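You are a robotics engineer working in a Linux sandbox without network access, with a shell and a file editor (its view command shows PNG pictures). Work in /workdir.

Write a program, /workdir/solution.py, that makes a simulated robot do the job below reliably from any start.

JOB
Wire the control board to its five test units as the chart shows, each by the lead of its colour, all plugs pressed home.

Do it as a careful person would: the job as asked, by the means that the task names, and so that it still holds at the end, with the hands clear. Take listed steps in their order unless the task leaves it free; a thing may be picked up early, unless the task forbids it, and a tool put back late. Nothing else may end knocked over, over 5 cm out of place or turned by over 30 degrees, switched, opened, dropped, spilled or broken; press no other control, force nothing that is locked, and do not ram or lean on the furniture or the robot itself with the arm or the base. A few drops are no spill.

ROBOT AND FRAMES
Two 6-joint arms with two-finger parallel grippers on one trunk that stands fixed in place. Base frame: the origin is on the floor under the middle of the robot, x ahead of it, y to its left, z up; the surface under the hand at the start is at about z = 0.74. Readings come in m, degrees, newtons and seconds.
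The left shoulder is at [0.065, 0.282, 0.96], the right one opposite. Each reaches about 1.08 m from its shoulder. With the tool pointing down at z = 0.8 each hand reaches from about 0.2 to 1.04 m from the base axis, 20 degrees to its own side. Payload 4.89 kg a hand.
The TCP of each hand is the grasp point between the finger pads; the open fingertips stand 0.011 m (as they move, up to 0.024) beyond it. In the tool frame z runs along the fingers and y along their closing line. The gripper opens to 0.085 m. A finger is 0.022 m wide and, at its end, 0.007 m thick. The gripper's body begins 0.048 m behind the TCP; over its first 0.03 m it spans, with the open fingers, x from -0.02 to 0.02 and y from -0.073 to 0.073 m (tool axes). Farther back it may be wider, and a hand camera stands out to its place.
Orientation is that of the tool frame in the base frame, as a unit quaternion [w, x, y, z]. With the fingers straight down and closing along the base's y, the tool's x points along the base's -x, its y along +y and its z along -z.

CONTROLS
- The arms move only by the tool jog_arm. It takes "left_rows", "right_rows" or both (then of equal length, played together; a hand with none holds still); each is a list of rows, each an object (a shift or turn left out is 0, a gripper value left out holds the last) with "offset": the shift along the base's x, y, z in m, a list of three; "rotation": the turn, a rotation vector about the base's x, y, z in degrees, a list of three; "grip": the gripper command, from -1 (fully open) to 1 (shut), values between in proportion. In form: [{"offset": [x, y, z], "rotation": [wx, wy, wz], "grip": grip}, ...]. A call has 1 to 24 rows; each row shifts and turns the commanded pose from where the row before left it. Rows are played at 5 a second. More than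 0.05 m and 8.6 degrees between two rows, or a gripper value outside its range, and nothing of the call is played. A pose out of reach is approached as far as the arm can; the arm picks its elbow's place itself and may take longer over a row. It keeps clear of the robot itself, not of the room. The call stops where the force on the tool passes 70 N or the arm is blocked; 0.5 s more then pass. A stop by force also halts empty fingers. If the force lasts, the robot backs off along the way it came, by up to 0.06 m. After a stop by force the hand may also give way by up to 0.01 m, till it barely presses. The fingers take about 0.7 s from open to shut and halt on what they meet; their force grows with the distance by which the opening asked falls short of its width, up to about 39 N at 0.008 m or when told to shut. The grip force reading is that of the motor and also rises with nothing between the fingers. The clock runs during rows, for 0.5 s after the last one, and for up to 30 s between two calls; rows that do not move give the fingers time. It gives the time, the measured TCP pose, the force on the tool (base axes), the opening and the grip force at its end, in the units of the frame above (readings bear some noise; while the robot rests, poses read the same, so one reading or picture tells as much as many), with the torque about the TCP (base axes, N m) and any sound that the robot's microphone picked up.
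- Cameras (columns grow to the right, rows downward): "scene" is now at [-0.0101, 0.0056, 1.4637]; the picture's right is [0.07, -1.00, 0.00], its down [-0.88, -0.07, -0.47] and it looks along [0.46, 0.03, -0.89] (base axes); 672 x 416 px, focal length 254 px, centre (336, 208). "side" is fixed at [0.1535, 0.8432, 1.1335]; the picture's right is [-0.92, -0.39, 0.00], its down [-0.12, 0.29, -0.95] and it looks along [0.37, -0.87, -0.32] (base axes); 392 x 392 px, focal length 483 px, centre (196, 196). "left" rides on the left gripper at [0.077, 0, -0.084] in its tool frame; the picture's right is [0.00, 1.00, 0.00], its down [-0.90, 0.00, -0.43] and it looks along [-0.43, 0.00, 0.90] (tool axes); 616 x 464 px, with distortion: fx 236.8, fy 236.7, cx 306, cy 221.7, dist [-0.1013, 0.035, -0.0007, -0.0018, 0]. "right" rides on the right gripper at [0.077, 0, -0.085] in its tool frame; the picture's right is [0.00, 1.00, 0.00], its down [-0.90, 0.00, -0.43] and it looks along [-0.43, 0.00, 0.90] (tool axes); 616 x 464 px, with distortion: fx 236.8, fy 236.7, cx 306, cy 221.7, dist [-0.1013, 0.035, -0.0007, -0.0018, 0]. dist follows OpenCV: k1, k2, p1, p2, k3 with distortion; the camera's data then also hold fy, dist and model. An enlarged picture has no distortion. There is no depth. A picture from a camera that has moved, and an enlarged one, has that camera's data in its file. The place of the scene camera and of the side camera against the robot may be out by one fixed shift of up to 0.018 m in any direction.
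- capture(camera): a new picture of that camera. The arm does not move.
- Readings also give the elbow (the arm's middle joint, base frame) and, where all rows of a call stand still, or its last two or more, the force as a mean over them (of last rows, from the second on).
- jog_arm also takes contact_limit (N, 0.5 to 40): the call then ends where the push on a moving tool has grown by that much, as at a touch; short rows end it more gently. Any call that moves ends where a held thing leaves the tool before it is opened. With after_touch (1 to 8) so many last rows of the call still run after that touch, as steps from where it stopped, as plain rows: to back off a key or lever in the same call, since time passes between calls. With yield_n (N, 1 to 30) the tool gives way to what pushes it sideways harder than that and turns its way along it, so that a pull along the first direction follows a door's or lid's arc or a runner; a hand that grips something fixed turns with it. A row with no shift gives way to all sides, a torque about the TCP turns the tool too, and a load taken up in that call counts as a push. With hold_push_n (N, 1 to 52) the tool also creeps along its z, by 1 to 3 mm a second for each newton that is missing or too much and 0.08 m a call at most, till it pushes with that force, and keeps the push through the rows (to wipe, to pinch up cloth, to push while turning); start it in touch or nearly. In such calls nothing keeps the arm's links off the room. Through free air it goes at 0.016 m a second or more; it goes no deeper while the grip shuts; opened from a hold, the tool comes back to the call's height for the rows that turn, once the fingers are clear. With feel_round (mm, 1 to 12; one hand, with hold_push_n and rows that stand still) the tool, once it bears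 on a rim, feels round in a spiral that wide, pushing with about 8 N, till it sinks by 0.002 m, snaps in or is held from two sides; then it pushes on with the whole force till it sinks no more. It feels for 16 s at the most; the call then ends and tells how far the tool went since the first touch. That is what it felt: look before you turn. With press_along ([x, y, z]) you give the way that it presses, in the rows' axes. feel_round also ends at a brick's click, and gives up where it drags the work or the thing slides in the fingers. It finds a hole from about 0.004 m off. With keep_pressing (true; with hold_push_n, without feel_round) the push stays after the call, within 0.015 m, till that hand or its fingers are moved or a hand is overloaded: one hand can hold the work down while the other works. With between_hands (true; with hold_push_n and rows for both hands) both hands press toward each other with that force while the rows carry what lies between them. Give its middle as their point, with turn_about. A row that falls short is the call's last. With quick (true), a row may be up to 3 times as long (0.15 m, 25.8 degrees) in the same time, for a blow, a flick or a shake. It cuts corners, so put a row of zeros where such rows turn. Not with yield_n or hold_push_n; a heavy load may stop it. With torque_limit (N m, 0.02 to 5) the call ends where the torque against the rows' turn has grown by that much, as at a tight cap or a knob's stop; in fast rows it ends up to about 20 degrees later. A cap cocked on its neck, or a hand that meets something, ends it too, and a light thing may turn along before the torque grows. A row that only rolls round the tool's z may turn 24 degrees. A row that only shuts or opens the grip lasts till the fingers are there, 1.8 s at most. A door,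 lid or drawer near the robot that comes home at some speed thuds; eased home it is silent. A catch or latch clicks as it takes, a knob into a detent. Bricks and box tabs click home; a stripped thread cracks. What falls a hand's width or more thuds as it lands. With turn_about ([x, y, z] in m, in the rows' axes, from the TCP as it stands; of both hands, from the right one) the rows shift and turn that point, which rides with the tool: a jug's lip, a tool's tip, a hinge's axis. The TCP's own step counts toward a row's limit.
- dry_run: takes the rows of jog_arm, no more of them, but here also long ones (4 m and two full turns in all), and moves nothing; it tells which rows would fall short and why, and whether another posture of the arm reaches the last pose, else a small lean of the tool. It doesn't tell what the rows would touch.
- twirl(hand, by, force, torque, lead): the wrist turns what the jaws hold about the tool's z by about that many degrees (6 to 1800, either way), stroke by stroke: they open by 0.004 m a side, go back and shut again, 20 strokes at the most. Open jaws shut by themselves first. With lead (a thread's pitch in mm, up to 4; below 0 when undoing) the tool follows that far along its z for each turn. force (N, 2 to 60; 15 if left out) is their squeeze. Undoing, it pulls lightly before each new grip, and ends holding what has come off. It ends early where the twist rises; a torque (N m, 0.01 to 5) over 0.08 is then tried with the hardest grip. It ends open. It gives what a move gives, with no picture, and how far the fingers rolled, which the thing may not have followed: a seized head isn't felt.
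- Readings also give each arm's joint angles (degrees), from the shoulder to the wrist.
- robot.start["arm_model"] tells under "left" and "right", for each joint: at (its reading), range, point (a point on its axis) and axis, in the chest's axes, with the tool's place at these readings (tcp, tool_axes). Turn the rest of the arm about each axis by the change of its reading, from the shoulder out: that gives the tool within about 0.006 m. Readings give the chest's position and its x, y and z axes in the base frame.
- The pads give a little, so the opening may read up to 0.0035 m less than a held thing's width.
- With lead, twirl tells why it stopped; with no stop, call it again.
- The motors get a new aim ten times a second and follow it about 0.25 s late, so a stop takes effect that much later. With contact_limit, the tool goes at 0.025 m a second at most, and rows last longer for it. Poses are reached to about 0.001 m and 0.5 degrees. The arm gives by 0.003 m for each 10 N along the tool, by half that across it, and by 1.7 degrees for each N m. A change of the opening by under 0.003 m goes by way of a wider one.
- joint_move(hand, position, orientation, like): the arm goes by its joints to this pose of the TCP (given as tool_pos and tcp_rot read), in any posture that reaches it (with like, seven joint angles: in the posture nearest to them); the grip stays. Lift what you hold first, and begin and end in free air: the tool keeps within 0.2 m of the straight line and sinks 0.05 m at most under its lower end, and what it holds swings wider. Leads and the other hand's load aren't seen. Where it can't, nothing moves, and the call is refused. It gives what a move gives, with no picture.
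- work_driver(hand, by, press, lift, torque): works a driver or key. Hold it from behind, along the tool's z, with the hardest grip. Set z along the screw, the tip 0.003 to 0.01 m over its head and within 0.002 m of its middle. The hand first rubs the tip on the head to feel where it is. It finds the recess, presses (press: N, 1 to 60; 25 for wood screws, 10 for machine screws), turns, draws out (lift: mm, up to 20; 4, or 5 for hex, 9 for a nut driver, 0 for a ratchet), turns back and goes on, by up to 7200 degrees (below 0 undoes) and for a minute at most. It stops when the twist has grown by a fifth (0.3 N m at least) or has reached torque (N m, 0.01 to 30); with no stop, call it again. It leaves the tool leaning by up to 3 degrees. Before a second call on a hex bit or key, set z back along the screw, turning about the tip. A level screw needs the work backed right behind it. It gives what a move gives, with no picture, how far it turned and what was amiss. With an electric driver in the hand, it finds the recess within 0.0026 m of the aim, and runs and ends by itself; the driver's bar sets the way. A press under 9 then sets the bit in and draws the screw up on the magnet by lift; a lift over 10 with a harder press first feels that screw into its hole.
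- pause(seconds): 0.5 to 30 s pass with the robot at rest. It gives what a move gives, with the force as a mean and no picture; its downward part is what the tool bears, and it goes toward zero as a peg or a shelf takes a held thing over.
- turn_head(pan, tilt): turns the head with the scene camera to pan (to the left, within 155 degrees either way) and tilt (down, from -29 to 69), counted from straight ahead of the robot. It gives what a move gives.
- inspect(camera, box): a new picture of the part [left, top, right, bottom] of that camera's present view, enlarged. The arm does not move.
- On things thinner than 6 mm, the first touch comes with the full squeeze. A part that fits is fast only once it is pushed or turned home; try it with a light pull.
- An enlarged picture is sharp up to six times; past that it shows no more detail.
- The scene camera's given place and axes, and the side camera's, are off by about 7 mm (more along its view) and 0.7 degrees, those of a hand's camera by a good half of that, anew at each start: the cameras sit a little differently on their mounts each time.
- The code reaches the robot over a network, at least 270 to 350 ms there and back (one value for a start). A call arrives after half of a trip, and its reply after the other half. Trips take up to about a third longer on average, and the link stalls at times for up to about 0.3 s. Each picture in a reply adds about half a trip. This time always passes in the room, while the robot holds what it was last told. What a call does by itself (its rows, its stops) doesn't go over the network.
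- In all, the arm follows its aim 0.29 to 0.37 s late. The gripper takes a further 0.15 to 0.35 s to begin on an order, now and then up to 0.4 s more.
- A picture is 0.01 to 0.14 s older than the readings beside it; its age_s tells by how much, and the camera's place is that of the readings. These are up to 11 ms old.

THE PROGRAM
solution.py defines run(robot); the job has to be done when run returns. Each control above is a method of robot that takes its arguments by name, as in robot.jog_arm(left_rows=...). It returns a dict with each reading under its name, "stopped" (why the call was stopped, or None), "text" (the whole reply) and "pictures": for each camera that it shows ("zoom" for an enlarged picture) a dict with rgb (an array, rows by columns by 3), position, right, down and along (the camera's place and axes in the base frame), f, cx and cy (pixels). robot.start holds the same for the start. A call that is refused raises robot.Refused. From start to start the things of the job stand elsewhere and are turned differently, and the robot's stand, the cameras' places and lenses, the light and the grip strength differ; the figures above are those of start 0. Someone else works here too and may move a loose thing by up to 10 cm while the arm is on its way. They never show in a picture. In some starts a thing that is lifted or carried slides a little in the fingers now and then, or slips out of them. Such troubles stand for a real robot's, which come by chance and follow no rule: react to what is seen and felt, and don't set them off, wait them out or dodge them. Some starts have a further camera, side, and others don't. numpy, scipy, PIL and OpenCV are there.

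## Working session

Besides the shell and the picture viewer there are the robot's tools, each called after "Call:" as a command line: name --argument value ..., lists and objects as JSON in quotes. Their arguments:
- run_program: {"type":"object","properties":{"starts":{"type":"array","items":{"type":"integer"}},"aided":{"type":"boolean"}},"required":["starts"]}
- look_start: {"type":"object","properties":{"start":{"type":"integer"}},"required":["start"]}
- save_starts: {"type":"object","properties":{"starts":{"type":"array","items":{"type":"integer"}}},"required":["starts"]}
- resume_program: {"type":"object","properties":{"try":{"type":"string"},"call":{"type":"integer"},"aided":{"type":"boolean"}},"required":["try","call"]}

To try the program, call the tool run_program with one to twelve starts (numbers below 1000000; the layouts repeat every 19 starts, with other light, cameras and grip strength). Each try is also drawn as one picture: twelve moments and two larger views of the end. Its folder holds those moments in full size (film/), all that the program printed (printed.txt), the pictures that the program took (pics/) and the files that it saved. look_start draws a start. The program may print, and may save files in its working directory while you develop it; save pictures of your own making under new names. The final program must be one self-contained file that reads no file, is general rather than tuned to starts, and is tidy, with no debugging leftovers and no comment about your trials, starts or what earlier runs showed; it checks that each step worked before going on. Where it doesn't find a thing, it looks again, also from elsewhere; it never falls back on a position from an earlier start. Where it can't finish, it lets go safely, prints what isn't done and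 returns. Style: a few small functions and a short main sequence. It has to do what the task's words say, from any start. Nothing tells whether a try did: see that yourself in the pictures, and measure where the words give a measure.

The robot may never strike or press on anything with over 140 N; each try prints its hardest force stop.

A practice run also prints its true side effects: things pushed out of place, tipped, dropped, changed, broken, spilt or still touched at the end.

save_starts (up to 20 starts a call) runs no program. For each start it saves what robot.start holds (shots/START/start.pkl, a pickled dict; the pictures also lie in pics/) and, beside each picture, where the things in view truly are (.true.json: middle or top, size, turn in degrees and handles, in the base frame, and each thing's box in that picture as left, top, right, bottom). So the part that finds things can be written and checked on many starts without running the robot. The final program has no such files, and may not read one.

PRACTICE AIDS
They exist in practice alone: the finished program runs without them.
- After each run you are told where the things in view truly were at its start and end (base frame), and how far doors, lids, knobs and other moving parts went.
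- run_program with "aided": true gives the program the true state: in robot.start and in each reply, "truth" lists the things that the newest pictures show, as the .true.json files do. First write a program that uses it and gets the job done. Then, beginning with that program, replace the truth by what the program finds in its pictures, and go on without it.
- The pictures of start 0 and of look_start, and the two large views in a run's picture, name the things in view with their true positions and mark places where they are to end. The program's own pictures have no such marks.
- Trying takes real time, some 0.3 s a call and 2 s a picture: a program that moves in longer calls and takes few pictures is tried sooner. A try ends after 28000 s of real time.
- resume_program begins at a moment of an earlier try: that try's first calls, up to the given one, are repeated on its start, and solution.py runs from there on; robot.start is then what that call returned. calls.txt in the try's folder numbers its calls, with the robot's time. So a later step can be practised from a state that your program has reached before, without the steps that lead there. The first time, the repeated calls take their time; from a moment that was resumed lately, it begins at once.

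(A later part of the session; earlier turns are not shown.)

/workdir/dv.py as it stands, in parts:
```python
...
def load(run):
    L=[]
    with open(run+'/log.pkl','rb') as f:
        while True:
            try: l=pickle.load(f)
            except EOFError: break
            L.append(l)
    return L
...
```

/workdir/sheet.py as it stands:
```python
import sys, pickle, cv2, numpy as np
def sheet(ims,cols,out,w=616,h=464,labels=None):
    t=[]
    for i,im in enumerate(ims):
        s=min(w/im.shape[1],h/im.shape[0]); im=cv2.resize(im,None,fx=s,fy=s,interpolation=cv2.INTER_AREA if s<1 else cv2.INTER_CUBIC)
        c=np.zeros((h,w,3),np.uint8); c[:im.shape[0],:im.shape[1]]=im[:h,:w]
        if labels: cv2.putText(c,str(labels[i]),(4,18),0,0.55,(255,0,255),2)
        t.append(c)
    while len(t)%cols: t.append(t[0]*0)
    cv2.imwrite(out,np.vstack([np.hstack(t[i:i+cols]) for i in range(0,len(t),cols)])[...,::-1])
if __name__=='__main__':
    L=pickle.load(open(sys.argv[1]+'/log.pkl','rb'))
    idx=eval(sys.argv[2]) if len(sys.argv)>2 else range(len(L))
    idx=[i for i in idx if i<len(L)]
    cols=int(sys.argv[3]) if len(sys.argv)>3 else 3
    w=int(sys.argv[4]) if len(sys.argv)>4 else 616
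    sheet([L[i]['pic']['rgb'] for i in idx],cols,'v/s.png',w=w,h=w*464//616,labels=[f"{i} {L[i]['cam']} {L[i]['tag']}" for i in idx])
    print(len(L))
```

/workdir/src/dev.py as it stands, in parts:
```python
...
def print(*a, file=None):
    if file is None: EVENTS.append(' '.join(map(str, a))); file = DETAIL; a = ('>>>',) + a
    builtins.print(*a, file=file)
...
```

```bash
cd /workdir; cat src/c_hand.py src/d_plan.py
```

```text
# ---------------------------------------------------------------- the hands

def tool_angles(axes):
    """Yaw, lean and roll of a tool frame."""
    return Rotation.from_matrix(axes @ tool_axes(0, 0).T).as_euler("ZYX", degrees=True) * [1, -1, 1]


class Hand:
    """One hand: its moves, its readings and its camera. The other hand waits overhead while it works."""

    def __init__(self, robot, name):
        self.robot, self.name = robot, name
        self.side = 1 if name == "left" else -1
        self.other, self.parked = None, False
        self.reading = robot.start
        self.camera_error, self.white = np.zeros(9), 1.0
        self.lens = robot.start["pictures"][name]
        axes = np.array([self.lens[k] for k in ("right", "down", "along")]).T
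        self.mount = (self.lens["position"] - self.place) @ self.axes, self.axes.T @ axes

    @property
    def place(self):
        return np.array(self.reading[self.name + "_tool_pos"])

    @property
    def axes(self):
        return Rotation.from_quat(np.roll(self.reading[self.name + "_tcp_rot"], -1)).as_matrix()

    @property
    def gap(self):
        return self.reading[self.name + "_finger_gap"]

    def rows(self, poses, step=0.04, twist=8.0):
        """Rows that lead from the present pose through the given (place, axes) poses."""
        rows, place, axes = [], self.place, self.axes
        for goal, goal_axes in poses:
            first, last = tool_angles(axes), tool_angles(goal_axes)
            yaw, lean, roll = np.abs(last - first)
            count = int(max(np.linalg.norm(goal - place) / step, np.hypot(yaw + roll, lean) / twist)) + 1
            for angles in np.linspace(first, last, count + 1)[1:]:
                change = Rotation.from_matrix(tool_axes(*angles) @ axes.T).as_rotvec(degrees=True)
                rows.append({"offset": ((goal - place) / count).tolist(), "rotation": change.tolist()})
                axes = tool_axes(*angles)
            place = goal
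        return rows

    def play(self, rows, **options):
        if not self.parked:
            self.other.park()
        for first in range(0, len(rows), 24):
            try:
                self.reading = self.robot.jog_arm(**{self.name + "_rows": rows[first:first + 24]}, **options)
            except self.robot.Refused as refusal:
                raise Trouble(f"a move was refused ({refusal})") from refusal
            if self.reading["stopped"]:
                return False
        return True

    def park(self):
        if not self.parked:
            self.parked = True
            above = np.r_[self.place[:2], max(self.place[2], TABLE_Z + 0.22)]
            self.play(self.rows([(above, self.axes), (PARKING * [1, self.side, 1], tool_axes(0, 0))]))

    def move(self, *poses, **options):
        """Go through the poses; tells whether nothing stopped the hand."""
        self.parked = False
        return self.play(self.rows(poses) + [{}], **options)

    def go(self, *poses):
        if not self.move(*poses) or np.linalg.norm(self.place - poses[-1][0]) > 0.01:
            raise Trouble("the hand did not get through")

    def creep(self, place, axes):
        """Feel the way to a pose and take out what the joints' play leaves of an error."""
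        for _ in range(3):
            if not self.move((place, axes), contact_limit=7) or np.linalg.norm(self.place - place) < 0.0009:
                break
        return np.linalg.norm(self.place - place)

    def rise(self, height):
        if self.place[2] < height - 0.005:
            self.move((np.r_[self.place[:2], height], self.axes))

    def open_to(self, gap):
        self.play([{"grip": 1 - 2 * gap / WIDEST}, {}])

    def shut(self):
        self.play([{"grip": 1}, {}])

    def heard(self, sound):
        return any(sound in line for line in self.reading["text"].splitlines() if "heard" in line)

    def reaches(self, *poses):
        """Whether the arm can pass the poses, with a little to spare toward the trunk."""
        self.other.park()
        rows = self.rows([*poses, (poses[-1][0] - 0.008 * X, poses[-1][1])], 0.25, 40)
        try:
            return "would fall short" not in self.robot.dry_run(**{self.name + "_rows": rows})["text"]
        except self.robot.Refused:
            return False

    def look(self, centre, radius):
        """A picture from the hand's camera, enlarged around a point."""
        height, width = self.lens["rgb"].shape[:2]
        local = ((centre - self.place) @ self.axes - self.mount[0]) @ self.mount[1]
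        lens = np.array([[self.lens["f"], 0, self.lens["cx"]], [0, self.lens["f"], self.lens["cy"]], Z])
        middle = cv2.projectPoints(local[None], np.zeros(3), np.zeros(3), lens,
                                   np.array(self.lens.get("dist", np.zeros(5)), float))[0].ravel()
        half = np.array([4 / 3, 1]) * np.clip(self.lens["f"] * radius / max(local[2], 0.05), 39, height / 2.1)
        middle = np.clip(middle, half, [width, height] - half)
        box = np.r_[middle - half, middle + half].round().astype(int).tolist()
        picture = self.robot.inspect(camera=self.name, box=box)["pictures"]["zoom"]
        return View(picture, self.white).correct(self.camera_error)


def look_at_chart(robot):
    """Read the chart with the head's camera, from several angles if need be."""
    for pan, tilt, reach in ((0, 50, 0.4), (0, 42, 0.3), (-8, 46, 0.3), (8, 46, 0.3), (0, 40, 0.55)):
        robot.turn_head(pan=pan, tilt=tilt)
        scene = View(robot.capture(camera="scene")["pictures"]["scene"])
        corners = [[x, y + 0.012 * pan, z] for x, z in ((0.55, TABLE_Z), (0.85, 1.03)) for y in (-reach, reach)]
        pixels = np.clip(scene.pixel(np.array(corners)), 0, scene.rgb.shape[1::-1])
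        box = np.r_[pixels.min(0), pixels.max(0)].astype(int).tolist()
        try:
            return read_chart(View(robot.inspect(camera="scene", box=box)["pictures"]["zoom"]).rgb)
        except Trouble:
            continue
    raise Trouble("the chart could not be read")


def find_row(hand):
    """Rough places of the ten sockets."""
    height, marks = TABLE_Z + SOCKET_HEIGHT, []
    for x, y in ((0.47, -0.17), (0.47, 0.0), (0.47, 0.17), (0.42, 0.28), (0.51, 0.1), (0.51, -0.08), (0.42, -0.28)):
        hand.move((np.array([x, y, 0.93]), tool_axes(0, 0)))
        for mark in socket_marks(hand.look(np.array([x - 0.01, y, height]), 0.13), height):
            if all(np.linalg.norm(mark - other) > 0.016 for other in marks):
                marks.append(mark)
        if len(in_one_row(marks)) == 10:
            return in_one_row(marks)
    raise Trouble("the ten sockets were not found")


def measure_row(hand, row):
    """Measure the sockets and calibrate the hand's camera on them; gives them and the views taken."""
    stations = [(row[8:], 0, 0), (row[6:9], 0, 35), (row[3:8], -70, -10), (row[3:8], 0, 0), (row[3:8], 70, -10),
                (row[3:8], 0, -40), (row[:3], 0, 0), (row[1:4], 0, 35)]
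    views, mounts, gaps = [], [], []
    for group, yaw, lean in stations:
        middle = group.mean(0)
        ahead = (0.012 + 0.001 * abs(lean)) * (-1 if lean > 0 else 1)
        hand.move((middle + 0.1 * Z + ahead * turn(Z, yaw) @ X, tool_axes(yaw, lean)))
        views.append(hand.look(middle - 0.01 * X, 0.085))
        mounts.append(np.c_[views[-1].given[1], np.eye(3)])
        gaps.append(views[-1].given[0] - hand.place)
    offset = -np.linalg.lstsq(np.vstack(mounts), np.hstack(gaps), rcond=None)[0][3:]
    sockets, hand.camera_error = adjust(views, row, offset)
    hand.white *= np.median(views[6].sample(plan_grid(sockets[1] - 0.011 * X, 0.003, 0.015, 0.001)), axis=(0, 1))
    return sockets, views


def survey(left, right):
    """Read the chart, let both hands measure the sockets and tell which lead goes where."""
    left.park()
    right.park()
    chart = look_at_chart(left.robot)
    first, first_views = measure_row(right, find_row(right))
    second, second_views = measure_row(left, first)
    return assign_sockets(chart, (first + second) / 2, first_views + second_views)


# ---------------------------------------------------------------- planning grips

def hand_points(gap):
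    """Points of the hand and its camera in the tool's frame, and the room that each needs."""
    points = [(x, 0, -0.084, 0.01) for x in (0.05, 0.064, 0.077)]
    for behind in np.r_[0:0.05:0.005, 0.05:0.32:0.013]:
        half, reach, room = (np.interp(behind, SECTIONS[:, 0], column) for column in SECTIONS.T[1:])
        inner = gap / 2 if behind < 0.06 else 0
        points += [(x, side * y, FINGER_END - behind, room) for x in np.linspace(-half, half, 4)
                   for y in np.linspace(inner, gap / 2 + reach, 3) for side in (-1, 1)]
    return np.array(points)[:, :3], np.array(points)[:, 3]


def wrist_bottom(hand, place, axes):
    """Height of the underside of the joint between forearm and wrist; it sinks as the tool points outward."""
    wrist = place - 0.242 * axes[:, 2]
    outward = axes[:, 2] @ unit((wrist - SHOULDER * [1, hand.side, 1]) * [1, 1, 0])
    return wrist[2] - 0.1 * max(outward, 0) / np.hypot(outward, axes[2, 2]) - 0.092


class Bench:
    """The sockets, keyed by (colour, end), which of them hold a plug, and the room left to the hand."""

    def __init__(self, wiring):
        self.sockets = {(colour, end): socket for colour, pair in wiring.items()
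                        for end, socket in zip(("port", "unit"), pair)}
        self.filled = set()
        self.row, self.middle, self.top = np.mean(list(self.sockets.values()), 0)
        self.table = self.top - SOCKET_HEIGHT

    def seated(self, colour):
        return [(colour, end) for end in ("port", "unit") if (colour, end) in self.filled]

    def empty(self, colour):
        """A lead's empty sockets; the port first, for a unit can also be reached from the side."""
        return [(colour, end) for end in ("port", "unit") if (colour, end) not in self.filled]

    def home(self, key, flip=1):
        """A plug's pose when it is pressed home; it fits either way round."""
        return Plug(key[0], self.sockets[key] + 0.0113 * Z, np.array([-Z, flip * Y, flip * X]).T)

    def on_row(self, point):
        return any(((HOUSING[0] <= point - socket) & (point - socket <= HOUSING[1]))[:2].all()
                   for socket in self.sockets.values())

    def room(self, hand, place, axes, gap):
        """The hand's least spare room at a pose; below zero it comes too near to something."""
        boxes = [socket + shape for key, socket in self.sockets.items() for shape in (HOUSING, FITTINGS[key[1]])]
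        low, high = np.swapaxes(boxes + [self.sockets[key] + SEATED for key in self.filled], 0, 1)
        points, needed = hand_points(gap)
        points = place + points @ axes.T
        height = points[:, 2] - self.table
        to_chart = np.maximum(self.row + 0.09 + 0.5 * height - points[:, 0], height - 0.27)
        near = points[height < 0.12, None]
        to_boxes = np.full(len(points), 1.0)
        to_boxes[height < 0.12] = np.maximum(low - near, near - high).max(2).min(1)
        spare = np.min([height, to_chart, to_boxes], 0) - needed
        return min(spare.min(), wrist_bottom(hand, place, axes) - self.table)


class Grip:
    """A way to take a plug: from which face, how far off square, how steeply from behind and how deep."""

    def __init__(self, face, skew, slant, depth):
        self.face, self.skew, self.slant, self.depth = face, skew, slant, depth

    def pose(self, plug, skew=None):
        """The tool's pose: the fingers end short of the body's front, and the camera sees the blade."""
        side = plug.axes @ turn(X, self.face + (self.skew if skew is None else skew))
        cos, sin = np.cos(np.radians(self.slant)), np.sin(np.radians(self.slant))
        place = [0.008 - FINGER_END * cos - 0.011 * sin, 0, FINGER_END * sin + 0.011 * cos - self.depth]
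        return plug.centre + side @ place, side @ tool_axes(180, self.slant - 90)

    def held(self, plug):
        """The plug in the tool's frame once the pads have squared it."""
        return plug.seen_from(*self.pose(plug, 0))

    def opening(self, plug):
        return plug.width(self.pose(plug)[1][:, 1]) + 0.011

    def awkwardness(self, plug):
        closing = self.pose(plug)[1][:, 1]
        return (self.skew / 14) ** 2 + ((self.slant - 36) / 10) ** 2 + (0.007 - self.depth) / 0.003 + 2 * closing[2] ** 2


def tool_pose(held, goal):
    """The tool's pose that puts a held plug at the goal."""
    axes = goal.axes @ held.axes.T
    return goal.centre - axes @ held.centre, axes


def way_in(bench, place, axes):
    """Poses on the way to a socket: where the plug is looked at over the bare bench, then ever nearer."""
    back = -unit(axes[:, 2] * [1, 1, 0])
    across = np.clip(place[1] + 0.025 * back[1], bench.middle - 0.21, bench.middle + 0.21)
    return [(np.array([bench.row - 0.13, across, bench.table + 0.145]), tool_axes(tool_angles(axes)[0], -15)),
            (place + 0.02 * back + 0.06 * Z, axes), (place + 0.02 * back + 0.028 * Z, axes)]


def way_down(bench, place, axes):
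    return [(np.r_[place[:2], bench.table + 0.2], axes), (place + 0.04 * Z, axes)]


def seating(hand, bench, held, tightest=-0.001):
    """An empty socket and a tool pose that seats the held plug, from the front or the side away from its cord."""
    for key in bench.empty(held.colour):
        poses = [tool_pose(held, bench.home(key, flip)) for flip in (1, -1)]
        for place, axes in sorted(poses, key=lambda pose: hand.side * pose[1][1, 2]):
            wraps = any(axes[1, 2] * np.sign(bench.sockets[other][1] - place[1]) < -0.2
                        for other in bench.seated(held.colour))
            if axes[0, 2] > -0.2 and axes[2, 2] < -0.5 and not wraps and bench.room(hand, place, axes, held.width(Y) + 0.007) > tightest \
                    and hand.reaches(*way_in(bench, place, axes), (place, axes)):
                return key, place, axes
    return None


def possible_grips(hand, bench, plug, slants, depths, spread):
    """Grips with room for the hand, the handiest first; spread varies the choice after a failure."""
    grips = []
    for face, skew, slant in product((0, 90, 180, 270), range(-32, 33, 8), slants):
        axes = Grip(face, skew, slant, 0).pose(plug)[1]
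        if axes[2, 2] < -0.45 and abs(axes[2, 1]) < 0.75:
            choices = (Grip(face, skew, slant, depth) for depth in depths)
            roomy = (grip for grip in choices if bench.room(hand, *grip.pose(plug), grip.opening(plug)) > 0)
            grips.append(next(roomy, None))
    return sorted(filter(None, grips), key=lambda grip: grip.awkwardness(plug) + spread * RANDOM.random())


def can_take(hand, bench, plug, grip):
    place, axes = grip.pose(plug)
    return hand.reaches(*way_down(bench, place, axes), (place, axes))


def grip_to_seat(hand, bench, plug, spread):
    """A grip with which the plug can be taken and seated; None if there is none."""
    seatable = {}
    for grip in possible_grips(hand, bench, plug, (25, 31, 37, 43, 49), (0.007, 0.0052, 0.004, 0.003, 0.002), spread)[:20]:
        kind = grip.face, grip.slant
        if kind not in seatable:
            seatable[kind] = seating(hand, bench, grip.held(plug))
        if seatable[kind] and can_take(hand, bench, plug, grip):
            return grip
    return None


def grip_to_move(hand, bench, plug, spread):
    """Any grip with which the plug can be laid elsewhere; None if there is none."""
    grips = possible_grips(hand, bench, plug, (43, 55, 70, 90), (0.0052, 0.003, 0.001, -0.001), spread)
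    return next((grip for grip in grips[:20] if can_take(hand, bench, plug, grip)), None)
```

```bash
cd /workdir; cat src/e_work.py; cat src/dev.py
```

```text
# ---------------------------------------------------------------- finding loose plugs

def plug_spots(hand, bench, colour, station):
    """Where loose plugs of a colour may lie, those on the open bench first."""
    hand.rise(bench.table + 0.22)
    x, y = np.array([bench.row - 0.04, bench.middle]) + station
    hand.move((np.array([x, y, bench.table + 0.28]), tool_axes(0, -15)))
    spots = []
    for side in (-0.19, 0.19):
        centre = np.array([x - 0.1, y + side, bench.table + 0.01])
        view = hand.look(centre, 0.2)
        seated = [unit(bench.home(key).centre - view.place) for key in bench.seated(colour)]
        for spot in lumps(view, colour, centre, 0.3):
            raised = view.point(view.pixel(spot), bench.top + 0.01)
            spot = raised if bench.on_row(raised) else spot
            if spot[0] > bench.row - BENCH_DEPTH and abs(spot[1]) < 0.55 \
                    and all(np.linalg.norm(np.cross(spot - view.place, ray)) > 0.014 for ray in seated) \
                    and all(np.linalg.norm(spot - other) > 0.012 for other in spots):
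                spots.append(spot)
    return sorted(spots, key=lambda spot: abs(bench.row - 0.16 - spot[0]) + max(abs(spot[1] - bench.middle) - 0.36, 0))


def measure_plug(hand, bench, colour, spot):
    """The pose of the plug at about this spot, from two views; None if there is no plug."""
    for _ in range(2):
        stations = [np.r_[spot[:2] + shift, bench.table + 0.22] for shift in ([0.04, -0.07], [0.12, 0.07])]
        views = []
        for station in sorted(stations, key=lambda station: np.linalg.norm(station - hand.place)):
            hand.move((station, tool_axes(0, -10)))
            views.append(hand.look(spot, 0.05))
        meetings = [meeting_point(views, pair) for pair in product(*(lumps(view, colour, spot, 0.07) for view in views))]
        centres = [point for point, miss in meetings if miss < 0.004 and -0.004 < point[2] - bench.table < 0.12]
        spot = min(centres or [spot], key=lambda point: np.linalg.norm(point - spot))
        if all(view.sees(plan_grid(spot, 0.022, 0.022, 0.022)).all() for view in views):
            break
    plug = fit_plug(colour, views, spot)
    if plug.quality < 0.5 or any(np.linalg.norm(plug.centre - bench.home(key).centre) < 0.008 for key in bench.filled):
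        return None
    flat = plug.squared(Z)
    flat.centre[2] = bench.table + flat.width(Z) / 2
    lies_flat = abs(plug.centre[2] - flat.centre[2]) < 0.0035 and np.all(np.abs(plug.axes - flat.axes)[2] < [0.13, 0.26, 0.26])
    return flat if lies_flat else plug


def loose_plugs(hand, bench, colour, other_first):
    """The lead's loose plugs, one by one; looks from further places till all of them are found."""
    found, tried = [], []
    for station in ((0, 0), (-0.08, -0.2), (-0.08, 0.2), (0.14, 0)):
        spots = plug_spots(hand, bench, colour, station)[:4]
        if other_first and not bench.seated(colour):
            spots[:2] = spots[:2][::-1]
        for spot in spots:
            if any(np.linalg.norm(spot - other) < 0.008 for other in tried):
                continue
            tried.append(spot)
            plug = measure_plug(hand, bench, colour, spot)
            if plug and all(np.linalg.norm(plug.centre - other.centre) > 0.008 for other in found):
                found.append(plug)
                yield plug
                if len(found) == len(bench.empty(colour)):
                    return


# ---------------------------------------------------------------- handling plugs

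def pick_up(hand, bench, plug, grip):
    """Take a plug and lift it; gives its expected pose in the tool's frame."""
    hand.open_to(grip.opening(plug))
    hand.go(*way_down(bench, *grip.pose(plug)))
    plug = fit_again(hand.look(plug.centre, 0.03), plug)
    place, axes = grip.pose(plug)
    if plug.quality < 0.2 or bench.room(hand, place, axes, grip.opening(plug)) < -0.008:
        raise Trouble("the plug has moved")
    hand.creep(place + 0.012 * Z, axes)
    if hand.creep(place, axes) > grip.depth + 0.003:
        raise Trouble("something is in the fingers' way")
    held = grip.held(plug)
    held.centre += (place - hand.place) @ axes * [1, 0, 1]
    hand.shut()
    hand.rise(bench.table + 0.12)
    if hand.gap < 0.003:
        hand.open_to(0.03)
        raise Trouble("the fingers missed the plug")
    return held


def draw_clear(hand, bench, colour, spread):
    """Lift the lead off its neighbours and let its other plug down on the open bench."""
    x, y = bench.row - 0.2, bench.sockets[colour, "port"][1] - 0.08 + spread * RANDOM.uniform(-0.02, 0.06)
    axes = tool_axes(spread * RANDOM.uniform(-20, 20), -15)
    hand.move(*[(bench.table * Z + place, axes) for place in ((x, hand.place[1], 0.33), (x, y, 0.33), (x, y, 0.15))])


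def measure_held(hand, expected):
    """The pose that the plug really has between the pads."""
    if abs(hand.gap - 0.0145) > 0.0028:
        raise Trouble("the plug is not square between the pads")
    outside = expected.carried(hand.place, hand.axes)
    view, closing = hand.look(outside.centre, 0.032), hand.axes[:, 1]
    rolled = Plug(outside.colour, outside.centre, outside.axes @ turn(X, 90))
    fits = [fit_held_plug(view, guess, closing) for guess in (outside, rolled)]
    plug = max(fits, key=lambda fit: fit.quality - 100 * abs(fit.width(closing) - hand.gap) + 0.08 * (fit is fits[0]))
    if plug.quality < 0:
        raise Trouble("the plug is not seen between the pads")
    held = plug.seen_from(hand.place, hand.axes)
    held.centre[1] = 0
    return held


def press_firmly(hand):
    """Press the held plug to the bottom of its socket and ease off again."""
    for push in (26, 2):
        hand.play([{}] * 5, hold_push_n=push, press_along=[0, 0, -1])


def press_home(hand, held):
    """Feel for the socket, too gently to snap in over a cord; after the snap set the plug upright and press."""
    upright = hand.axes
    hand.play([{}] * 5, hold_push_n=16, feel_round=6, press_along=[0, 0, -1])
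    if not hand.heard("snap"):
        return False
    hand.move((hand.place + (hand.axes - upright) @ held.tip, upright))
    press_firmly(hand)
    return True


def sweep_mouth(hand, place, axes):
    """Push cords off a socket's mouth with the plug's tip."""
    ahead = unit(axes[:, 2] * [1, 1, 0])
    hand.move((place - 0.018 * ahead + 0.006 * Z, axes), contact_limit=3)
    low = np.r_[place[:2], np.clip(hand.place[2] + 0.001, place[2] + 0.009, place[2] + 0.012)]
    hand.move((low - 0.018 * ahead, axes), (low + 0.004 * ahead, axes), contact_limit=9)


def let_go(hand):
    """Open a little and back out along the fingers, clear of the cords."""
    hand.open_to(hand.gap + 0.009)
    hand.move((hand.place - 0.16 * hand.axes[:, 2], hand.axes))


def plug_in(hand, bench, held):
    """Seat the held plug. It is measured before each try; later tries aim off along the camera's line of sight."""
    target = seating(hand, bench, held, -0.002)
    for off in (0, 0.003, -0.003):
        if target:
            hand.go(way_in(bench, *target[1:])[0])
            held = measure_held(hand, held)
            target = seating(hand, bench, held) or seating(hand, bench, held, -0.005)
        if not target:
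            raise Trouble("the plug cannot be seated as it is held")
        key, place, axes = target
        place = place - off * unit(axes[:, 2] * [1, 1, 0])
        hand.go(*way_in(bench, place, axes)[1:])
        if off:
            sweep_mouth(hand, place, axes)
        hand.creep(place + 0.012 * Z, axes)
        if press_home(hand, held):
            bench.filled.add(key)
            return let_go(hand)
        hand.go((hand.place + 0.02 * Z, axes), way_in(bench, place, axes)[1])
    raise Trouble("the plug did not go in")


def lay_down(hand, bench, held):
    """Put the held plug on the open bench, pointing away from its seated fellow."""
    anchors = [bench.sockets[key][1] for key in bench.seated(held.colour)] or [bench.middle - 0.2]
    side = 1 if anchors[0] < bench.middle - 0.1 else -1
    spot = np.array([bench.row - 0.18, anchors[0] + 0.09 * side, bench.table + 0.075])
    spot[:2] += RANDOM.uniform(-0.015, 0.015, 2)
    axes = tool_axes(-30 * side, np.clip(-np.degrees(np.arcsin(held.axes[2, 0])), -50, 0))
    hand.rise(bench.table + 0.145)
    hand.move((spot + 0.07 * Z, axes), (spot, axes))
    hand.move((spot - 0.047 * Z, axes), contact_limit=5)
    hand.open_to(0.04)


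def hand_across(hands, bench, key):
    """The hand with more room in front of a socket: that of the other side."""
    return min(hands, key=lambda hand: hand.side * (bench.sockets[key][1] - 0.1))


def take_seated(hand, bench, key):
    """Close the fingers on a seated plug; gives its pose in the tool's frame, or None if the socket is empty."""
    plug, grip = bench.home(key), Grip(180, 0, 35, 0.008)
    place, axes = grip.pose(plug)
    hand.rise(bench.table + 0.2)
    hand.open_to(plug.width(Y) + 0.009)
    hand.go((np.array([bench.row - 0.13, place[1], bench.table + 0.2]), axes), (place - 0.05 * X + 0.02 * Z, axes))
    if hand.creep(place + 0.001 * Z, axes) > 0.005:
        hand.move((hand.place - 0.16 * axes[:, 2], axes))
        raise Trouble("the seated plug is out of reach")
    hand.shut()
    return grip.held(plug) if hand.gap > 0.009 else None


def unplug(hand, bench, key):
    """Pull a seated plug out again, to start its lead afresh."""
    held = take_seated(hand, bench, key)
    bench.filled.discard(key)
    if held is None:
        let_go(hand)
        raise Trouble("the plug had come out")
    hand.move((hand.place + 0.025 * Z, hand.axes), (hand.place - 0.09 * X + 0.09 * Z, hand.axes))
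    return held


def take_plug(hands, bench, colour, failures):
    """Take a plug of this lead, at best so that it can be seated at once; gives the hand and what it holds."""
    spread, awkward, seated = 1.5 * min(failures, 2), [], bench.seated(colour)
    if seated and bench.sockets[colour, "unit"][1] < bench.middle:
        hands = hands[::-1]
    if not seated or failures % 4 < 3:
        for plug in loose_plugs(hands[0], bench, colour, other_first=failures % 2):
            for hand in hands:
                grip = grip_to_seat(hand, bench, plug, spread)
                if grip:
                    return hand, pick_up(hand, bench, plug, grip)
            awkward.append(plug)
    if (colour, "unit") not in seated:
        for plug, hand in product(awkward, hands):
            grip = grip_to_move(hand, bench, plug, spread)
            if grip:
                return hand, pick_up(hand, bench, plug, grip)
    if not seated:
        raise Trouble("no plug was found that can be taken")
    hand = hand_across(hands, bench, seated[0])
    return hand, unplug(hand, bench, seated[0])


def connect_lead(hands, bench, colour):
    """Seat the lead's loose plugs; one that will not go in is laid down and taken anew."""
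    failures = 0
    while bench.empty(colour) and failures < 9:
        hand, seated = None, bench.seated(colour)
        try:
            hand, held = take_plug(hands, bench, colour, failures)
            if not bench.seated(colour):
                failures += len(seated)
                draw_clear(hand, bench, colour, min(3 * failures, 3))
            plug_in(hand, bench, held)
        except Trouble as trouble:
            failures += 1
            print(f"{colour} lead: {trouble}")
            if hand and hand.gap > 0.003:
                lay_down(hand, bench, held)


def standing_out(hand, bench, key):
    """How far a seated plug seems to stand out of its socket; not a number if it cannot be made out."""
    home = bench.home(key)
    for yaw in (0, 25, -25):
        place, axes = home.centre + turn(Z, yaw) @ [-0.13, 0, 0.065], tool_axes(yaw, 5)
        above = np.r_[hand.place[:2], max(hand.place[2], bench.table + 0.2)]
        hand.move((above, hand.axes), (place + 0.09 * Z, axes), (place, axes))
        plug = fit_seated_plug(hand.look(home.centre, 0.03), home)
        if plug.quality > 0.3:
            return plug.tip[2] - home.tip[2]
    return np.nan


def doubtful_plugs(hands, bench):
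    """The sockets whose plugs are not seen as deep as the others; each hand looks at those on its side."""
    doubtful = {}
    for hand in hands:
        hand.open_to(0.04)
        keys = [key for key in bench.filled if hand.side * (bench.sockets[key][1] - bench.middle) > 0]
        keys.sort(key=lambda key: bench.sockets[key][1])
        heights = np.array([standing_out(hand, bench, key) for key in keys])
        level = np.clip(np.median([0, *heights[~np.isnan(heights)]]), -0.001, 0.001)
        doubtful.update({key: height for key, height in zip(keys, heights) if not height - level < 0.0012})
    return doubtful


def check_seated(hands, bench):
    """Look at each seated plug; feel for those in doubt and press them home again."""
    for key in doubtful_plugs(hands, bench):
        hand = hand_across(hands, bench, key)
        try:
            if take_seated(hand, bench, key):
                press_firmly(hand)
            else:
                bench.filled.discard(key)
            let_go(hand)
        except Trouble as trouble:
            print(f"{key[0]} lead: {trouble}")


def run(robot):
    hands = left, right = Hand(robot, "left"), Hand(robot, "right")
    left.other, right.other = right, left
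    try:
        bench = Bench(survey(left, right))
    except Trouble as trouble:
        print(f"Nothing is wired: {trouble}.")
        return
    for _ in range(3):
        for colour in ORDER:
            connect_lead(hands, bench, colour)
        check_seated(hands, bench)
        if len(bench.filled) == len(bench.sockets):
            break
    left.park()
    right.park()
    missing = [" ".join(key) for key in bench.sockets if key not in bench.filled]
    print("Not plugged in: " + ", ".join(missing) if missing else "All five leads are plugged in.")
# ---- development only
import pickle, sys, builtins
np.set_printoptions(precision=4, suppress=True, linewidth=200)
LOG = []
import time
CAP, WALL, T0 = 900, 3300, time.time()
class Cap(BaseException): pass
TAG = ['']
DETAIL = open('detail.txt', 'w', buffering=1)
def note(*a):
    builtins.print(*a, file=DETAIL)
class Spy:
    def __init__(s, robot):
        s.robot = robot; s.start = robot.start; s.Refused = robot.Refused; s.last = robot.start; s.truth = None; s.n = 0; s.hands = {}
    def __getattr__(s, name):
        f = getattr(s.robot, name)
        def call(**k):
            if s.n > CAP or time.time() - T0 > WALL: raise Cap(f'CAP {s.n} {time.time() - T0:.0f}s')
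            r = f(**k); s.n += 1
            H = 'right' if 'right_rows' in k or k.get('camera') == 'right' else 'left'
            if 'left_tool_pos' in r:
                s.last = r
                known = ('time_s', 'left_', 'right_', 'chest', 'head pan', 'left joints', 'right joints')
                extra = [l for l in r['text'].split('\n') if l and not l.startswith(known)]
                note(f"  #{s.n} t={r['time_s']} {H[0].upper()}", len(k.get(H + '_rows', [])), {a: b for a, b in k.items() if 'rows' not in a} or '', r[H + '_tool_pos'],
                     tool_angles(Rotation.from_quat(np.roll(r[H + '_tcp_rot'], -1)).as_matrix()).round(0), 'F', r[H + '_force'], 'gap', r[H + '_finger_gap'], r['stopped'] or '', *extra)
            if name == 'dry_run' and 'would fall short' in r['text']:
                note(f"  #{s.n} dry", r['text'][:200])
            if name == 'inspect':
                p = dict(r['pictures']['zoom']); p['rgb'] = cv2.imencode('.png', p['rgb'])[1]
                s.truth = r.get('truth'); h = s.hands[H]
                LOG.append(dict(tag=TAG[0], cam=k['camera'], pic=p, n=s.n, truth=s.truth, err=h.camera_error, white=h.white,
                                r={a.replace(H, 'left'): b for a, b in s.last.items() if a.startswith(H + '_') or a == 'time_s'}))
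                with open('log.pkl', 'ab') as o: pickle.dump(LOG[-1], o)
                note(f"  #{s.n} pic {len(LOG) - 1} {TAG[0]}")
            return r
        return call

import builtins, time, traceback
EVENTS = []
def print(*a, file=None):
    if file is None: EVENTS.append(' '.join(map(str, a))); file = DETAIL; a = ('>>>',) + a
    builtins.print(*a, file=file)
SPY = []
def _angs(p):
    y, pi, r = Rotation.from_matrix(p.axes).as_euler('ZYX', degrees=True); return np.array([y, pi, (r + 90) % 180 - 90]).round(0)
def _err(p):
    T = [t for t in (SPY[0].truth or []) if t['name'] == p.colour + ' plug']
    if not T: return ''
    t = min(T, key=lambda t: np.linalg.norm(t['centre'] - p.centre))
    tilt = np.degrees(np.arccos(abs(p.axes[2, 0])))
    return f"ERR {((p.centre - t['centre']) * 1e3).round(1)} dtilt {tilt - t['tilt']:.0f}"
def _show(v):
    if isinstance(v, Plug): return f"{v.colour}{v.centre.round(4)}{_angs(v)} q{v.quality:.2f}"
    if isinstance(v, Grip): return f"Grip({v.face},{v.skew},{v.slant},{v.depth})"
    if isinstance(v, (tuple, list)): return '(' + ', '.join(_show(x) for x in v) + ')'
    if isinstance(v, np.ndarray): return str(v.round(4).tolist() if v.ndim > 1 else v.round(4)) if v.shape != (3, 3) else 'axes' + str(tool_angles(v).round(0))
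    if isinstance(v, Hand): return v.name
    if isinstance(v, (Bench, View)): return ''
    return str(v)
def _wrap(name, tag=True):
    f = globals()[name]
    def g(*a, **k):
        old = TAG[0]
        col = [x if isinstance(x, str) else x.colour for x in a if isinstance(x, (str, Plug))]
        if tag: TAG[0] = name + ' ' + ''.join(col[:1]); note(name, *[_show(x) for x in a], k or '')
        t0 = time.process_time()
        try: r = f(*a, **k)
        finally: TAG[0] = old
        note('=', name, _show(r), _err(r) if isinstance(r, Plug) and r.centre[2] > 0.5 else '', f'cpu {time.process_time() - t0:.1f}')
        with open('res.pkl', 'ab') as o:
            pickle.dump((name, len(LOG), [vars(x) if isinstance(x, (Plug, Grip)) else x for x in (*a, r) if not isinstance(x, (Hand, Bench, View, list, tuple))]), o)
        return r
    globals()[name] = g
def standing_out(hand, bench, key):
    home, res = bench.home(key), []
    for yaw in (0, 25, -25):
        place, axes = home.centre + turn(Z, yaw) @ [-0.13, 0, 0.065], tool_axes(yaw, 5)
        above = np.r_[hand.place[:2], max(hand.place[2], bench.table + 0.2)]
        hand.move((above, hand.axes), (place + 0.09 * Z, axes), (place, axes))
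        plug = fit_seated_plug(hand.look(home.centre, 0.03), home)
        if plug.quality > 0.3: res.append(plug.tip[2] - home.tip[2])
    return (res + [np.nan])[0]
_check = check_seated
ROUNDS = []
def check_seated(hands, bench):
    if not ROUNDS and len(bench.filled) == 10:
        ROUNDS.append(1); keys = sorted(bench.filled); rng = np.random.default_rng(SPY[0].n)
        for i in rng.permutation(10)[:4]:
            key = keys[i]; hand = hand_across(hands, bench, key)
            try:
                if take_seated(hand, bench, key):
                    d = rng.uniform(0.0035, 0.006); note('pull', key, d)
                    hand.play([{'offset': [0, 0, d / 5]}] * 5 + [{}] * 2)
                let_go(hand)
            except Trouble as e: print('pull', key, e)
    _check(hands, bench)
for _n in 'press_firmly doubtful_plugs plug_spots measure_plug grip_to_seat grip_to_move pick_up draw_clear measure_held sweep_mouth press_home let_go lay_down take_seated unplug check_seated'.split(): _wrap(_n)
for _n in 'fit_plug fit_again fit_held_plug fit_seated_plug adjust'.split(): _wrap(_n, False)
_run, _init, _binit = run, Hand.__init__, Bench.__init__
def _hinit(s, robot, name):
    _init(s, robot, name); SPY[0].hands[name] = s
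def _bi(s, wiring):
    _binit(s, wiring); pickle.dump((wiring, SPY[0].hands['left'].white), open('wiring.pkl', 'wb'))
Hand.__init__ = _hinit; Bench.__init__ = _bi
def run(robot):
    SPY.append(Spy(robot))
    try: _run(SPY[0])
    except Cap as e: EVENTS.append(str(e))
    except Exception: EVENTS.append(traceback.format_exc()[-600:])
    builtins.print(f"t={SPY[0].last['time_s']} calls={SPY[0].n} wall={time.time() - T0:.0f}", '; '.join(e.replace(' lead: the', ':')[-300:] for e in dict.fromkeys(EVENTS))[:600])
```

```bash
cd /workdir; cat off.py; cat ev.py; cat hist.py; cat dv.py; cat t26.py; ls runs | tail -30; ls runs/019_start16; ls runs/019_start16/pics | head -20; ls runs/019_start16/film
```

```text
import pickle, sys, time
exec(open('src/a_base.py').read()+open('src/b_survey.py').read()+open('src/b2_plug.py').read()+open('src/c_hand.py').read()+open('src/d_plan.py').read()+open('src/e_work.py').read())
from dv import load,pic
from sheet import sheet
np.set_printoptions(precision=1,suppress=True,linewidth=200)
def white_of(L):
    v=View(pic(L[10])).correct(L[-1]['err']); m=in_one_row(socket_marks(v,0.777))
    return np.median(v.sample(plan_grid(m[1]-0.011*X,0.003,0.015,0.001)),axis=(0,1))
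def view(l,white):
    v=View(pic(l)).correct(l['err']); v.rgb=v.rgb/np.float32(l.get('white',white)); return v
def overlay(v,p,half=170):
    im=np.clip(v.rgb*170,0,255).astype(np.uint8); m=PlugMatcher.__new__(PlugMatcher)
    PlugMatcher.__init__(m,p.colour,[],p.centre)
    eye=((v.place-p.centre)@p.axes)[None,None]
    for part in (0,1):
        pts,n,w,rim=m.outline(part,eye)
        for q,ww,r in zip(v.pixel(p.centre+pts[0]@p.axes.T),w[0],rim[0]):
            if ww>0: cv2.circle(im,(int(q[0]*16),int(q[1]*16)),26,(255,0,255) if r else (0,255,255),-1,cv2.LINE_AA,4)
    c=v.pixel(p.centre)
    return cv2.getRectSubPix(im,(2*half,2*half),(float(c[0]),float(c[1])))
def angs(p):
    y,pi,r=Rotation.from_matrix(p.axes).as_euler('ZYX',degrees=True); return np.array([y,pi,(r+90)%180-90])
def results(run):
    R=[]
    with open(f'runs/{run}/res.pkl','rb') as f:
        while True:
            try: R.append(pickle.load(f))
            except EOFError: return R
def mk(d): return Plug(d['colour'],d['centre'],d['axes'],d['quality'])
import sys,re
# condensed event list: python3 ev.py RUN [from to]
run=sys.argv[1]; a=int(sys.argv[2]) if len(sys.argv)>2 else 0; b=int(sys.argv[3]) if len(sys.argv)>3 else 10**9
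n=0; out=[]; pic=0; t=0
for l in open(f'runs/{run}/detail.txt'):
    raw=l=l.rstrip()
    m=re.match(r'  #(\d+) (.*)',l)
    if m:
        n=int(m[1]); r=m[2]
        if r.startswith('pic'): pic=int(r.split()[1])
        if not a<=n<=b: continue
        h=re.search(r'heard: (.*?)( stopped| hardest|$)',r)
        if h and h[1]!='snap': out.append(f'<{h[1]}#{n}>')
        if 'stopped in' in r and 'feel_round' not in r and 'contact_limit' not in r: out.append(f'<STOP#{n} {r[r.index("stopped in"):][:90]}>')
        continue
    if not a<=n<=b: continue
    l=re.sub(r' cpu [\d.]+','',l); l=re.sub(r'(\d\.\d{3})\d',r'\1',l); l=re.sub(r'(?<!\d)0\.(?=\d)','.',l); l=re.sub(r' +',' ',l).replace('[ ','[').replace('. ',' ').replace('.]',']')
    if l.startswith('= plug_spots'): out.append(f'\n#{n}')
    elif l.startswith('= fit_plug'):
        q=float(re.search(r' q(-?[\d.]+)',l)[1]); e=re.search(r'ERR \[(.*?)\]',l); e=max(abs(float(x)) for x in e[1].split()) if e else 99
        out.append('x' if q<0.55 and e>12 else f'| p{pic}'+l[10:l.index(' q')]+f' q{q} e{e:.0f}')
    elif l.startswith('= grip_to'): out.append(l[10]+':'+re.sub(r'Grip| |\(|\)','',l[14:]))
    elif l.startswith('pick_up right'): out.append('R')
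    elif l.startswith('= fit_again'): out.append(f'| ag{pic}'+re.sub(r' ERR.*','',l[l.index(' q'):]))
    elif l.startswith('= fit_held'): out.append(f'h{pic}'+l[l.index(' q'):].replace(' ERR ','').replace(' dtilt ','t') if not out[-1].startswith(f'h{pic} ') else 'alt'+l[l.index(' q'):].split()[0][1:])
    elif l.startswith('= press_home'): out.append('in:'+l.split()[2])
    elif l.startswith('= doubtful'): out.append(l[16:])
    elif l.startswith('= standing'): o,q=[float(x) for x in re.findall(r'-?[\d.]+(?:e-\d+)?',raw[14:raw.index('cpu')])][:2]; out.append(f'{o*1e3:.1f}/{q:.2f}'+(f'p{pic}' if q<0.16 or o>0.0014 else ''))
    elif l.startswith(('>>>','lay_down','unplug','check_seated','take_seated','sweep')): out.append('>>'+l.split(': ')[-1][:34] if l[0]=='>' else l.split()[0].upper())
print(' '.join(out))
import sys,pickle,numpy as np
from dv import load
for run in sys.argv[1:]:
    L=load('runs/'+run); W=pickle.load(open(f'runs/{run}/wiring.pkl','rb'))[0]
    print('==',run)
    for col,pair in W.items():
        for end,s in zip(('port','unit'),pair):
            out=[];last=None
            for i,l in enumerate(L):
                for t in l['truth'] or []:
                    if t['name']==col+' plug' and np.linalg.norm(np.array(t['centre'])-s-[0,0,0.0113])<0.012:
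                        v=(round((t['centre'][2]-0.788)*1e3,1),round(t['tilt']))
                        if v!=last: out.append(f"p{i}:{v[0]:g}/{v[1]}"); last=v
            print(col,end,' '.join(out))
import pickle, cv2, numpy as np, sys
from sheet import sheet
def load(run):
    L=[]
    with open(run+'/log.pkl','rb') as f:
        while True:
            try: l=pickle.load(f)
            except EOFError: break
            L.append(l)
    return L
def pic(l):
    p=dict(l['pic']); p['rgb']=cv2.imdecode(p['rgb'],1); return p
if __name__=='__main__':
    L=load('runs/'+sys.argv[1]); q=sys.argv[2]
    idx=eval(q) if q[0] in '[r(' and q[-1] in '])' else [i for i,l in enumerate(L) if any(l['tag'].startswith(k) for k in q.split(','))]
    idx=[i for i in idx if i<len(L)]
    cols=int(sys.argv[3]) if len(sys.argv)>3 else 4; w=int(sys.argv[4]) if len(sys.argv)>4 else 460
    sheet([pic(L[i])['rgb'] for i in idx],cols,'v/s.png',w=w,h=w*3//4,labels=[f"{i} {L[i]['tag']}" for i in idx]); print(len(L),idx)
exec(open('off.py').read())
run='019_start2'; W=pickle.load(open(f'runs/{run}/wiring.pkl','rb'))[0]; B=Bench(W)
class H: side=-1
for col in ('white','yellow','blue'):
  for filled in ([(col,'port')],):
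    B.filled=set(filled)
    plug=Plug(col,np.array([.25,-.1,.748]),turn(Z,-150)@turn(X,90))
    for slant in (25,31,37,43,49,55):
        held=Grip(270,0,slant,0.005).held(plug)
        for flip in (1,-1):
            place,axes=tool_pose(held,B.home((col,'unit'),flip))
            if axes[1,2]>0: print(col,slant,tool_angles(axes),'room %.1f'%(1e3*B.room(H,place,axes,held.width(Y)+0.007)),'wrist %.0f'%(1e3*(wrist_bottom(H,place,axes)-B.table)))
011_start0
012_start10
012_start11
012_start12
012_start13
012_start8
012_start9
013_start10
013_start12
013_start13
013_start14
013_start8
013_start9
014_start14
015_start10
016_start12
017_start12
018_start12
019_start0
019_start1
019_start15
019_start16
019_start17
019_start18
019_start2
019_start3
019_start4
019_start5
019_start6
019_start7
calls.txt
detail.txt
film
film.png
log.pkl
pics
printed.txt
res.pkl
solution.py
wiring.pkl
000_left.json
000_left.png
000_right.json
000_right.png
000_scene.json
000_scene.png
000_side.json
000_side.png
005_scene.json
005_scene.png
006_zoom.json
006_zoom.png
008_zoom.json
008_zoom.png
011_zoom.json
011_zoom.png
013_zoom.json
013_zoom.png
016_zoom.json
016_zoom.png
00_0s.png
01_35s.png
02_91s.png
03_135s.png
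04_188s.png
05_261s.png
06_409s.png
07_561s.png
08_694s.png
09_811s.png
10_1004s.png
11_1126s.png
```

View /workdir/start0/pics/000_side.png

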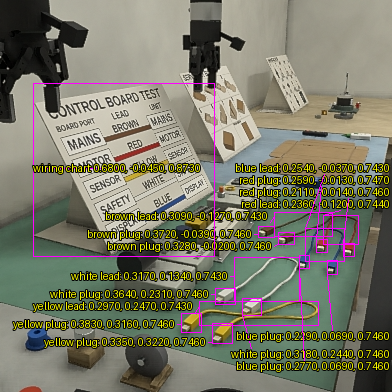

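```bash
cd /workdir; ls shots | head -30; ls shots/0 shots/0/pics; python3 -c "
import json,glob
for f in glob.glob('shots/0/pics/*scene*.true.json'):
    d=json.load(open(f))
    for t in (d if isinstance(d,list) else d.get('things',d)):
        print({k:v for k,v in t.items() if k!='box'})
"; python3 dv.py 019_start16 '[6,7,8,9,10,11,12,13]' 4 460
```

```text
0
1
10
11
12
13
14
15
16
17
18
2
3
4
5
6
7
8
9
shots/0:
pics
start.pkl

shots/0/pics:
000_left.json
000_left.png
000_left.true.json
000_right.json
000_right.png
000_right.true.json
000_scene.json
000_scene.png
000_scene.true.json
000_side.json
000_side.png
000_side.true.json
{'name': 'brown lead', 'centre': [0.309, -0.127, 0.743], 'corners': [[0.267, -0.186, 0.742], [0.301, -0.198, 0.742], [0.364, -0.058, 0.746], [0.32, -0.039, 0.746]], 'top_z': 0.746}
{'name': 'brown plug', 'centre': [0.328, -0.02, 0.746], 'size': [0.016, 0.013, 0.042], 'yaw': -23.0, 'tilt': 90, 'foot_top_z': [0.74, 0.753]}
{'name': 'brown plug', 'centre': [0.372, -0.039, 0.746], 'size': [0.016, 0.013, 0.042], 'yaw': -23.0, 'tilt': 90, 'foot_top_z': [0.74, 0.753]}
{'name': 'red lead', 'centre': [0.236, -0.12, 0.744], 'corners': [[0.212, -0.034, 0.746], [0.218, -0.187, 0.742], [0.255, -0.192, 0.743], [0.259, -0.033, 0.746]], 'top_z': 0.746}
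{'name': 'red plug', 'centre': [0.211, -0.014, 0.746], 'size': [0.016, 0.013, 0.042], 'yaw': 1.0, 'tilt': 90, 'foot_top_z': [0.74, 0.753]}
{'name': 'red plug', 'centre': [0.259, -0.013, 0.747], 'size': [0.016, 0.013, 0.042], 'yaw': 0.0, 'tilt': 90, 'foot_top_z': [0.74, 0.753]}
{'name': 'yellow lead', 'centre': [0.297, 0.247, 0.743], 'corners': [[0.23, 0.215, 0.742], [0.249, 0.196, 0.742], [0.379, 0.291, 0.746], [0.38, 0.296, 0.746]], 'top_z': 0.746}
{'name': 'yellow plug', 'centre': [0.335, 0.322, 0.746], 'size': [0.013, 0.013, 0.042], 'yaw': -7.0, 'tilt': 90, 'foot_top_z': [0.74, 0.753]}
{'name': 'yellow plug', 'centre': [0.383, 0.316, 0.746], 'size': [0.013, 0.013, 0.042], 'yaw': -8.0, 'tilt': 90, 'foot_top_z': [0.74, 0.753]}
{'name': 'white lead', 'centre': [0.317, 0.134, 0.743], 'corners': [[0.288, 0.07, 0.742], [0.323, 0.062, 0.742], [0.358, 0.211, 0.746], [0.312, 0.225, 0.746]], 'top_z': 0.746}
{'name': 'white plug', 'centre': [0.318, 0.244, 0.746], 'size': [0.013, 0.013, 0.042], 'yaw': -16.0, 'tilt': 90, 'foot_top_z': [0.74, 0.753]}
{'name': 'white plug', 'centre': [0.364, 0.231, 0.746], 'size': [0.013, 0.013, 0.042], 'yaw': -16.0, 'tilt': 90, 'foot_top_z': [0.74, 0.753]}
{'name': 'blue lead', 'centre': [0.254, -0.037, 0.743], 'corners': [[0.229, 0.049, 0.746], [0.236, -0.103, 0.742], [0.275, -0.105, 0.742], [0.277, 0.049, 0.746]], 'top_z': 0.746}
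{'name': 'blue plug', 'centre': [0.229, 0.069, 0.746], 'size': [0.013, 0.013, 0.042], 'yaw': 0.0, 'tilt': 90, 'foot_top_z': [0.74, 0.753]}
{'name': 'blue plug', 'centre': [0.277, 0.069, 0.746], 'size': [0.013, 0.013, 0.042], 'yaw': 0.0, 'tilt': 90, 'foot_top_z': [0.74, 0.753]}
{'name': 'wiring chart', 'centre': [0.68, -0.045, 0.873], 'size': [0.42, 0.193, 0.265], 'yaw': -95.0, 'tilt': 0, 'foot_top_z': [0.74, 1.005]}
120 [6, 7, 8, 9, 10, 11, 12, 13]
```

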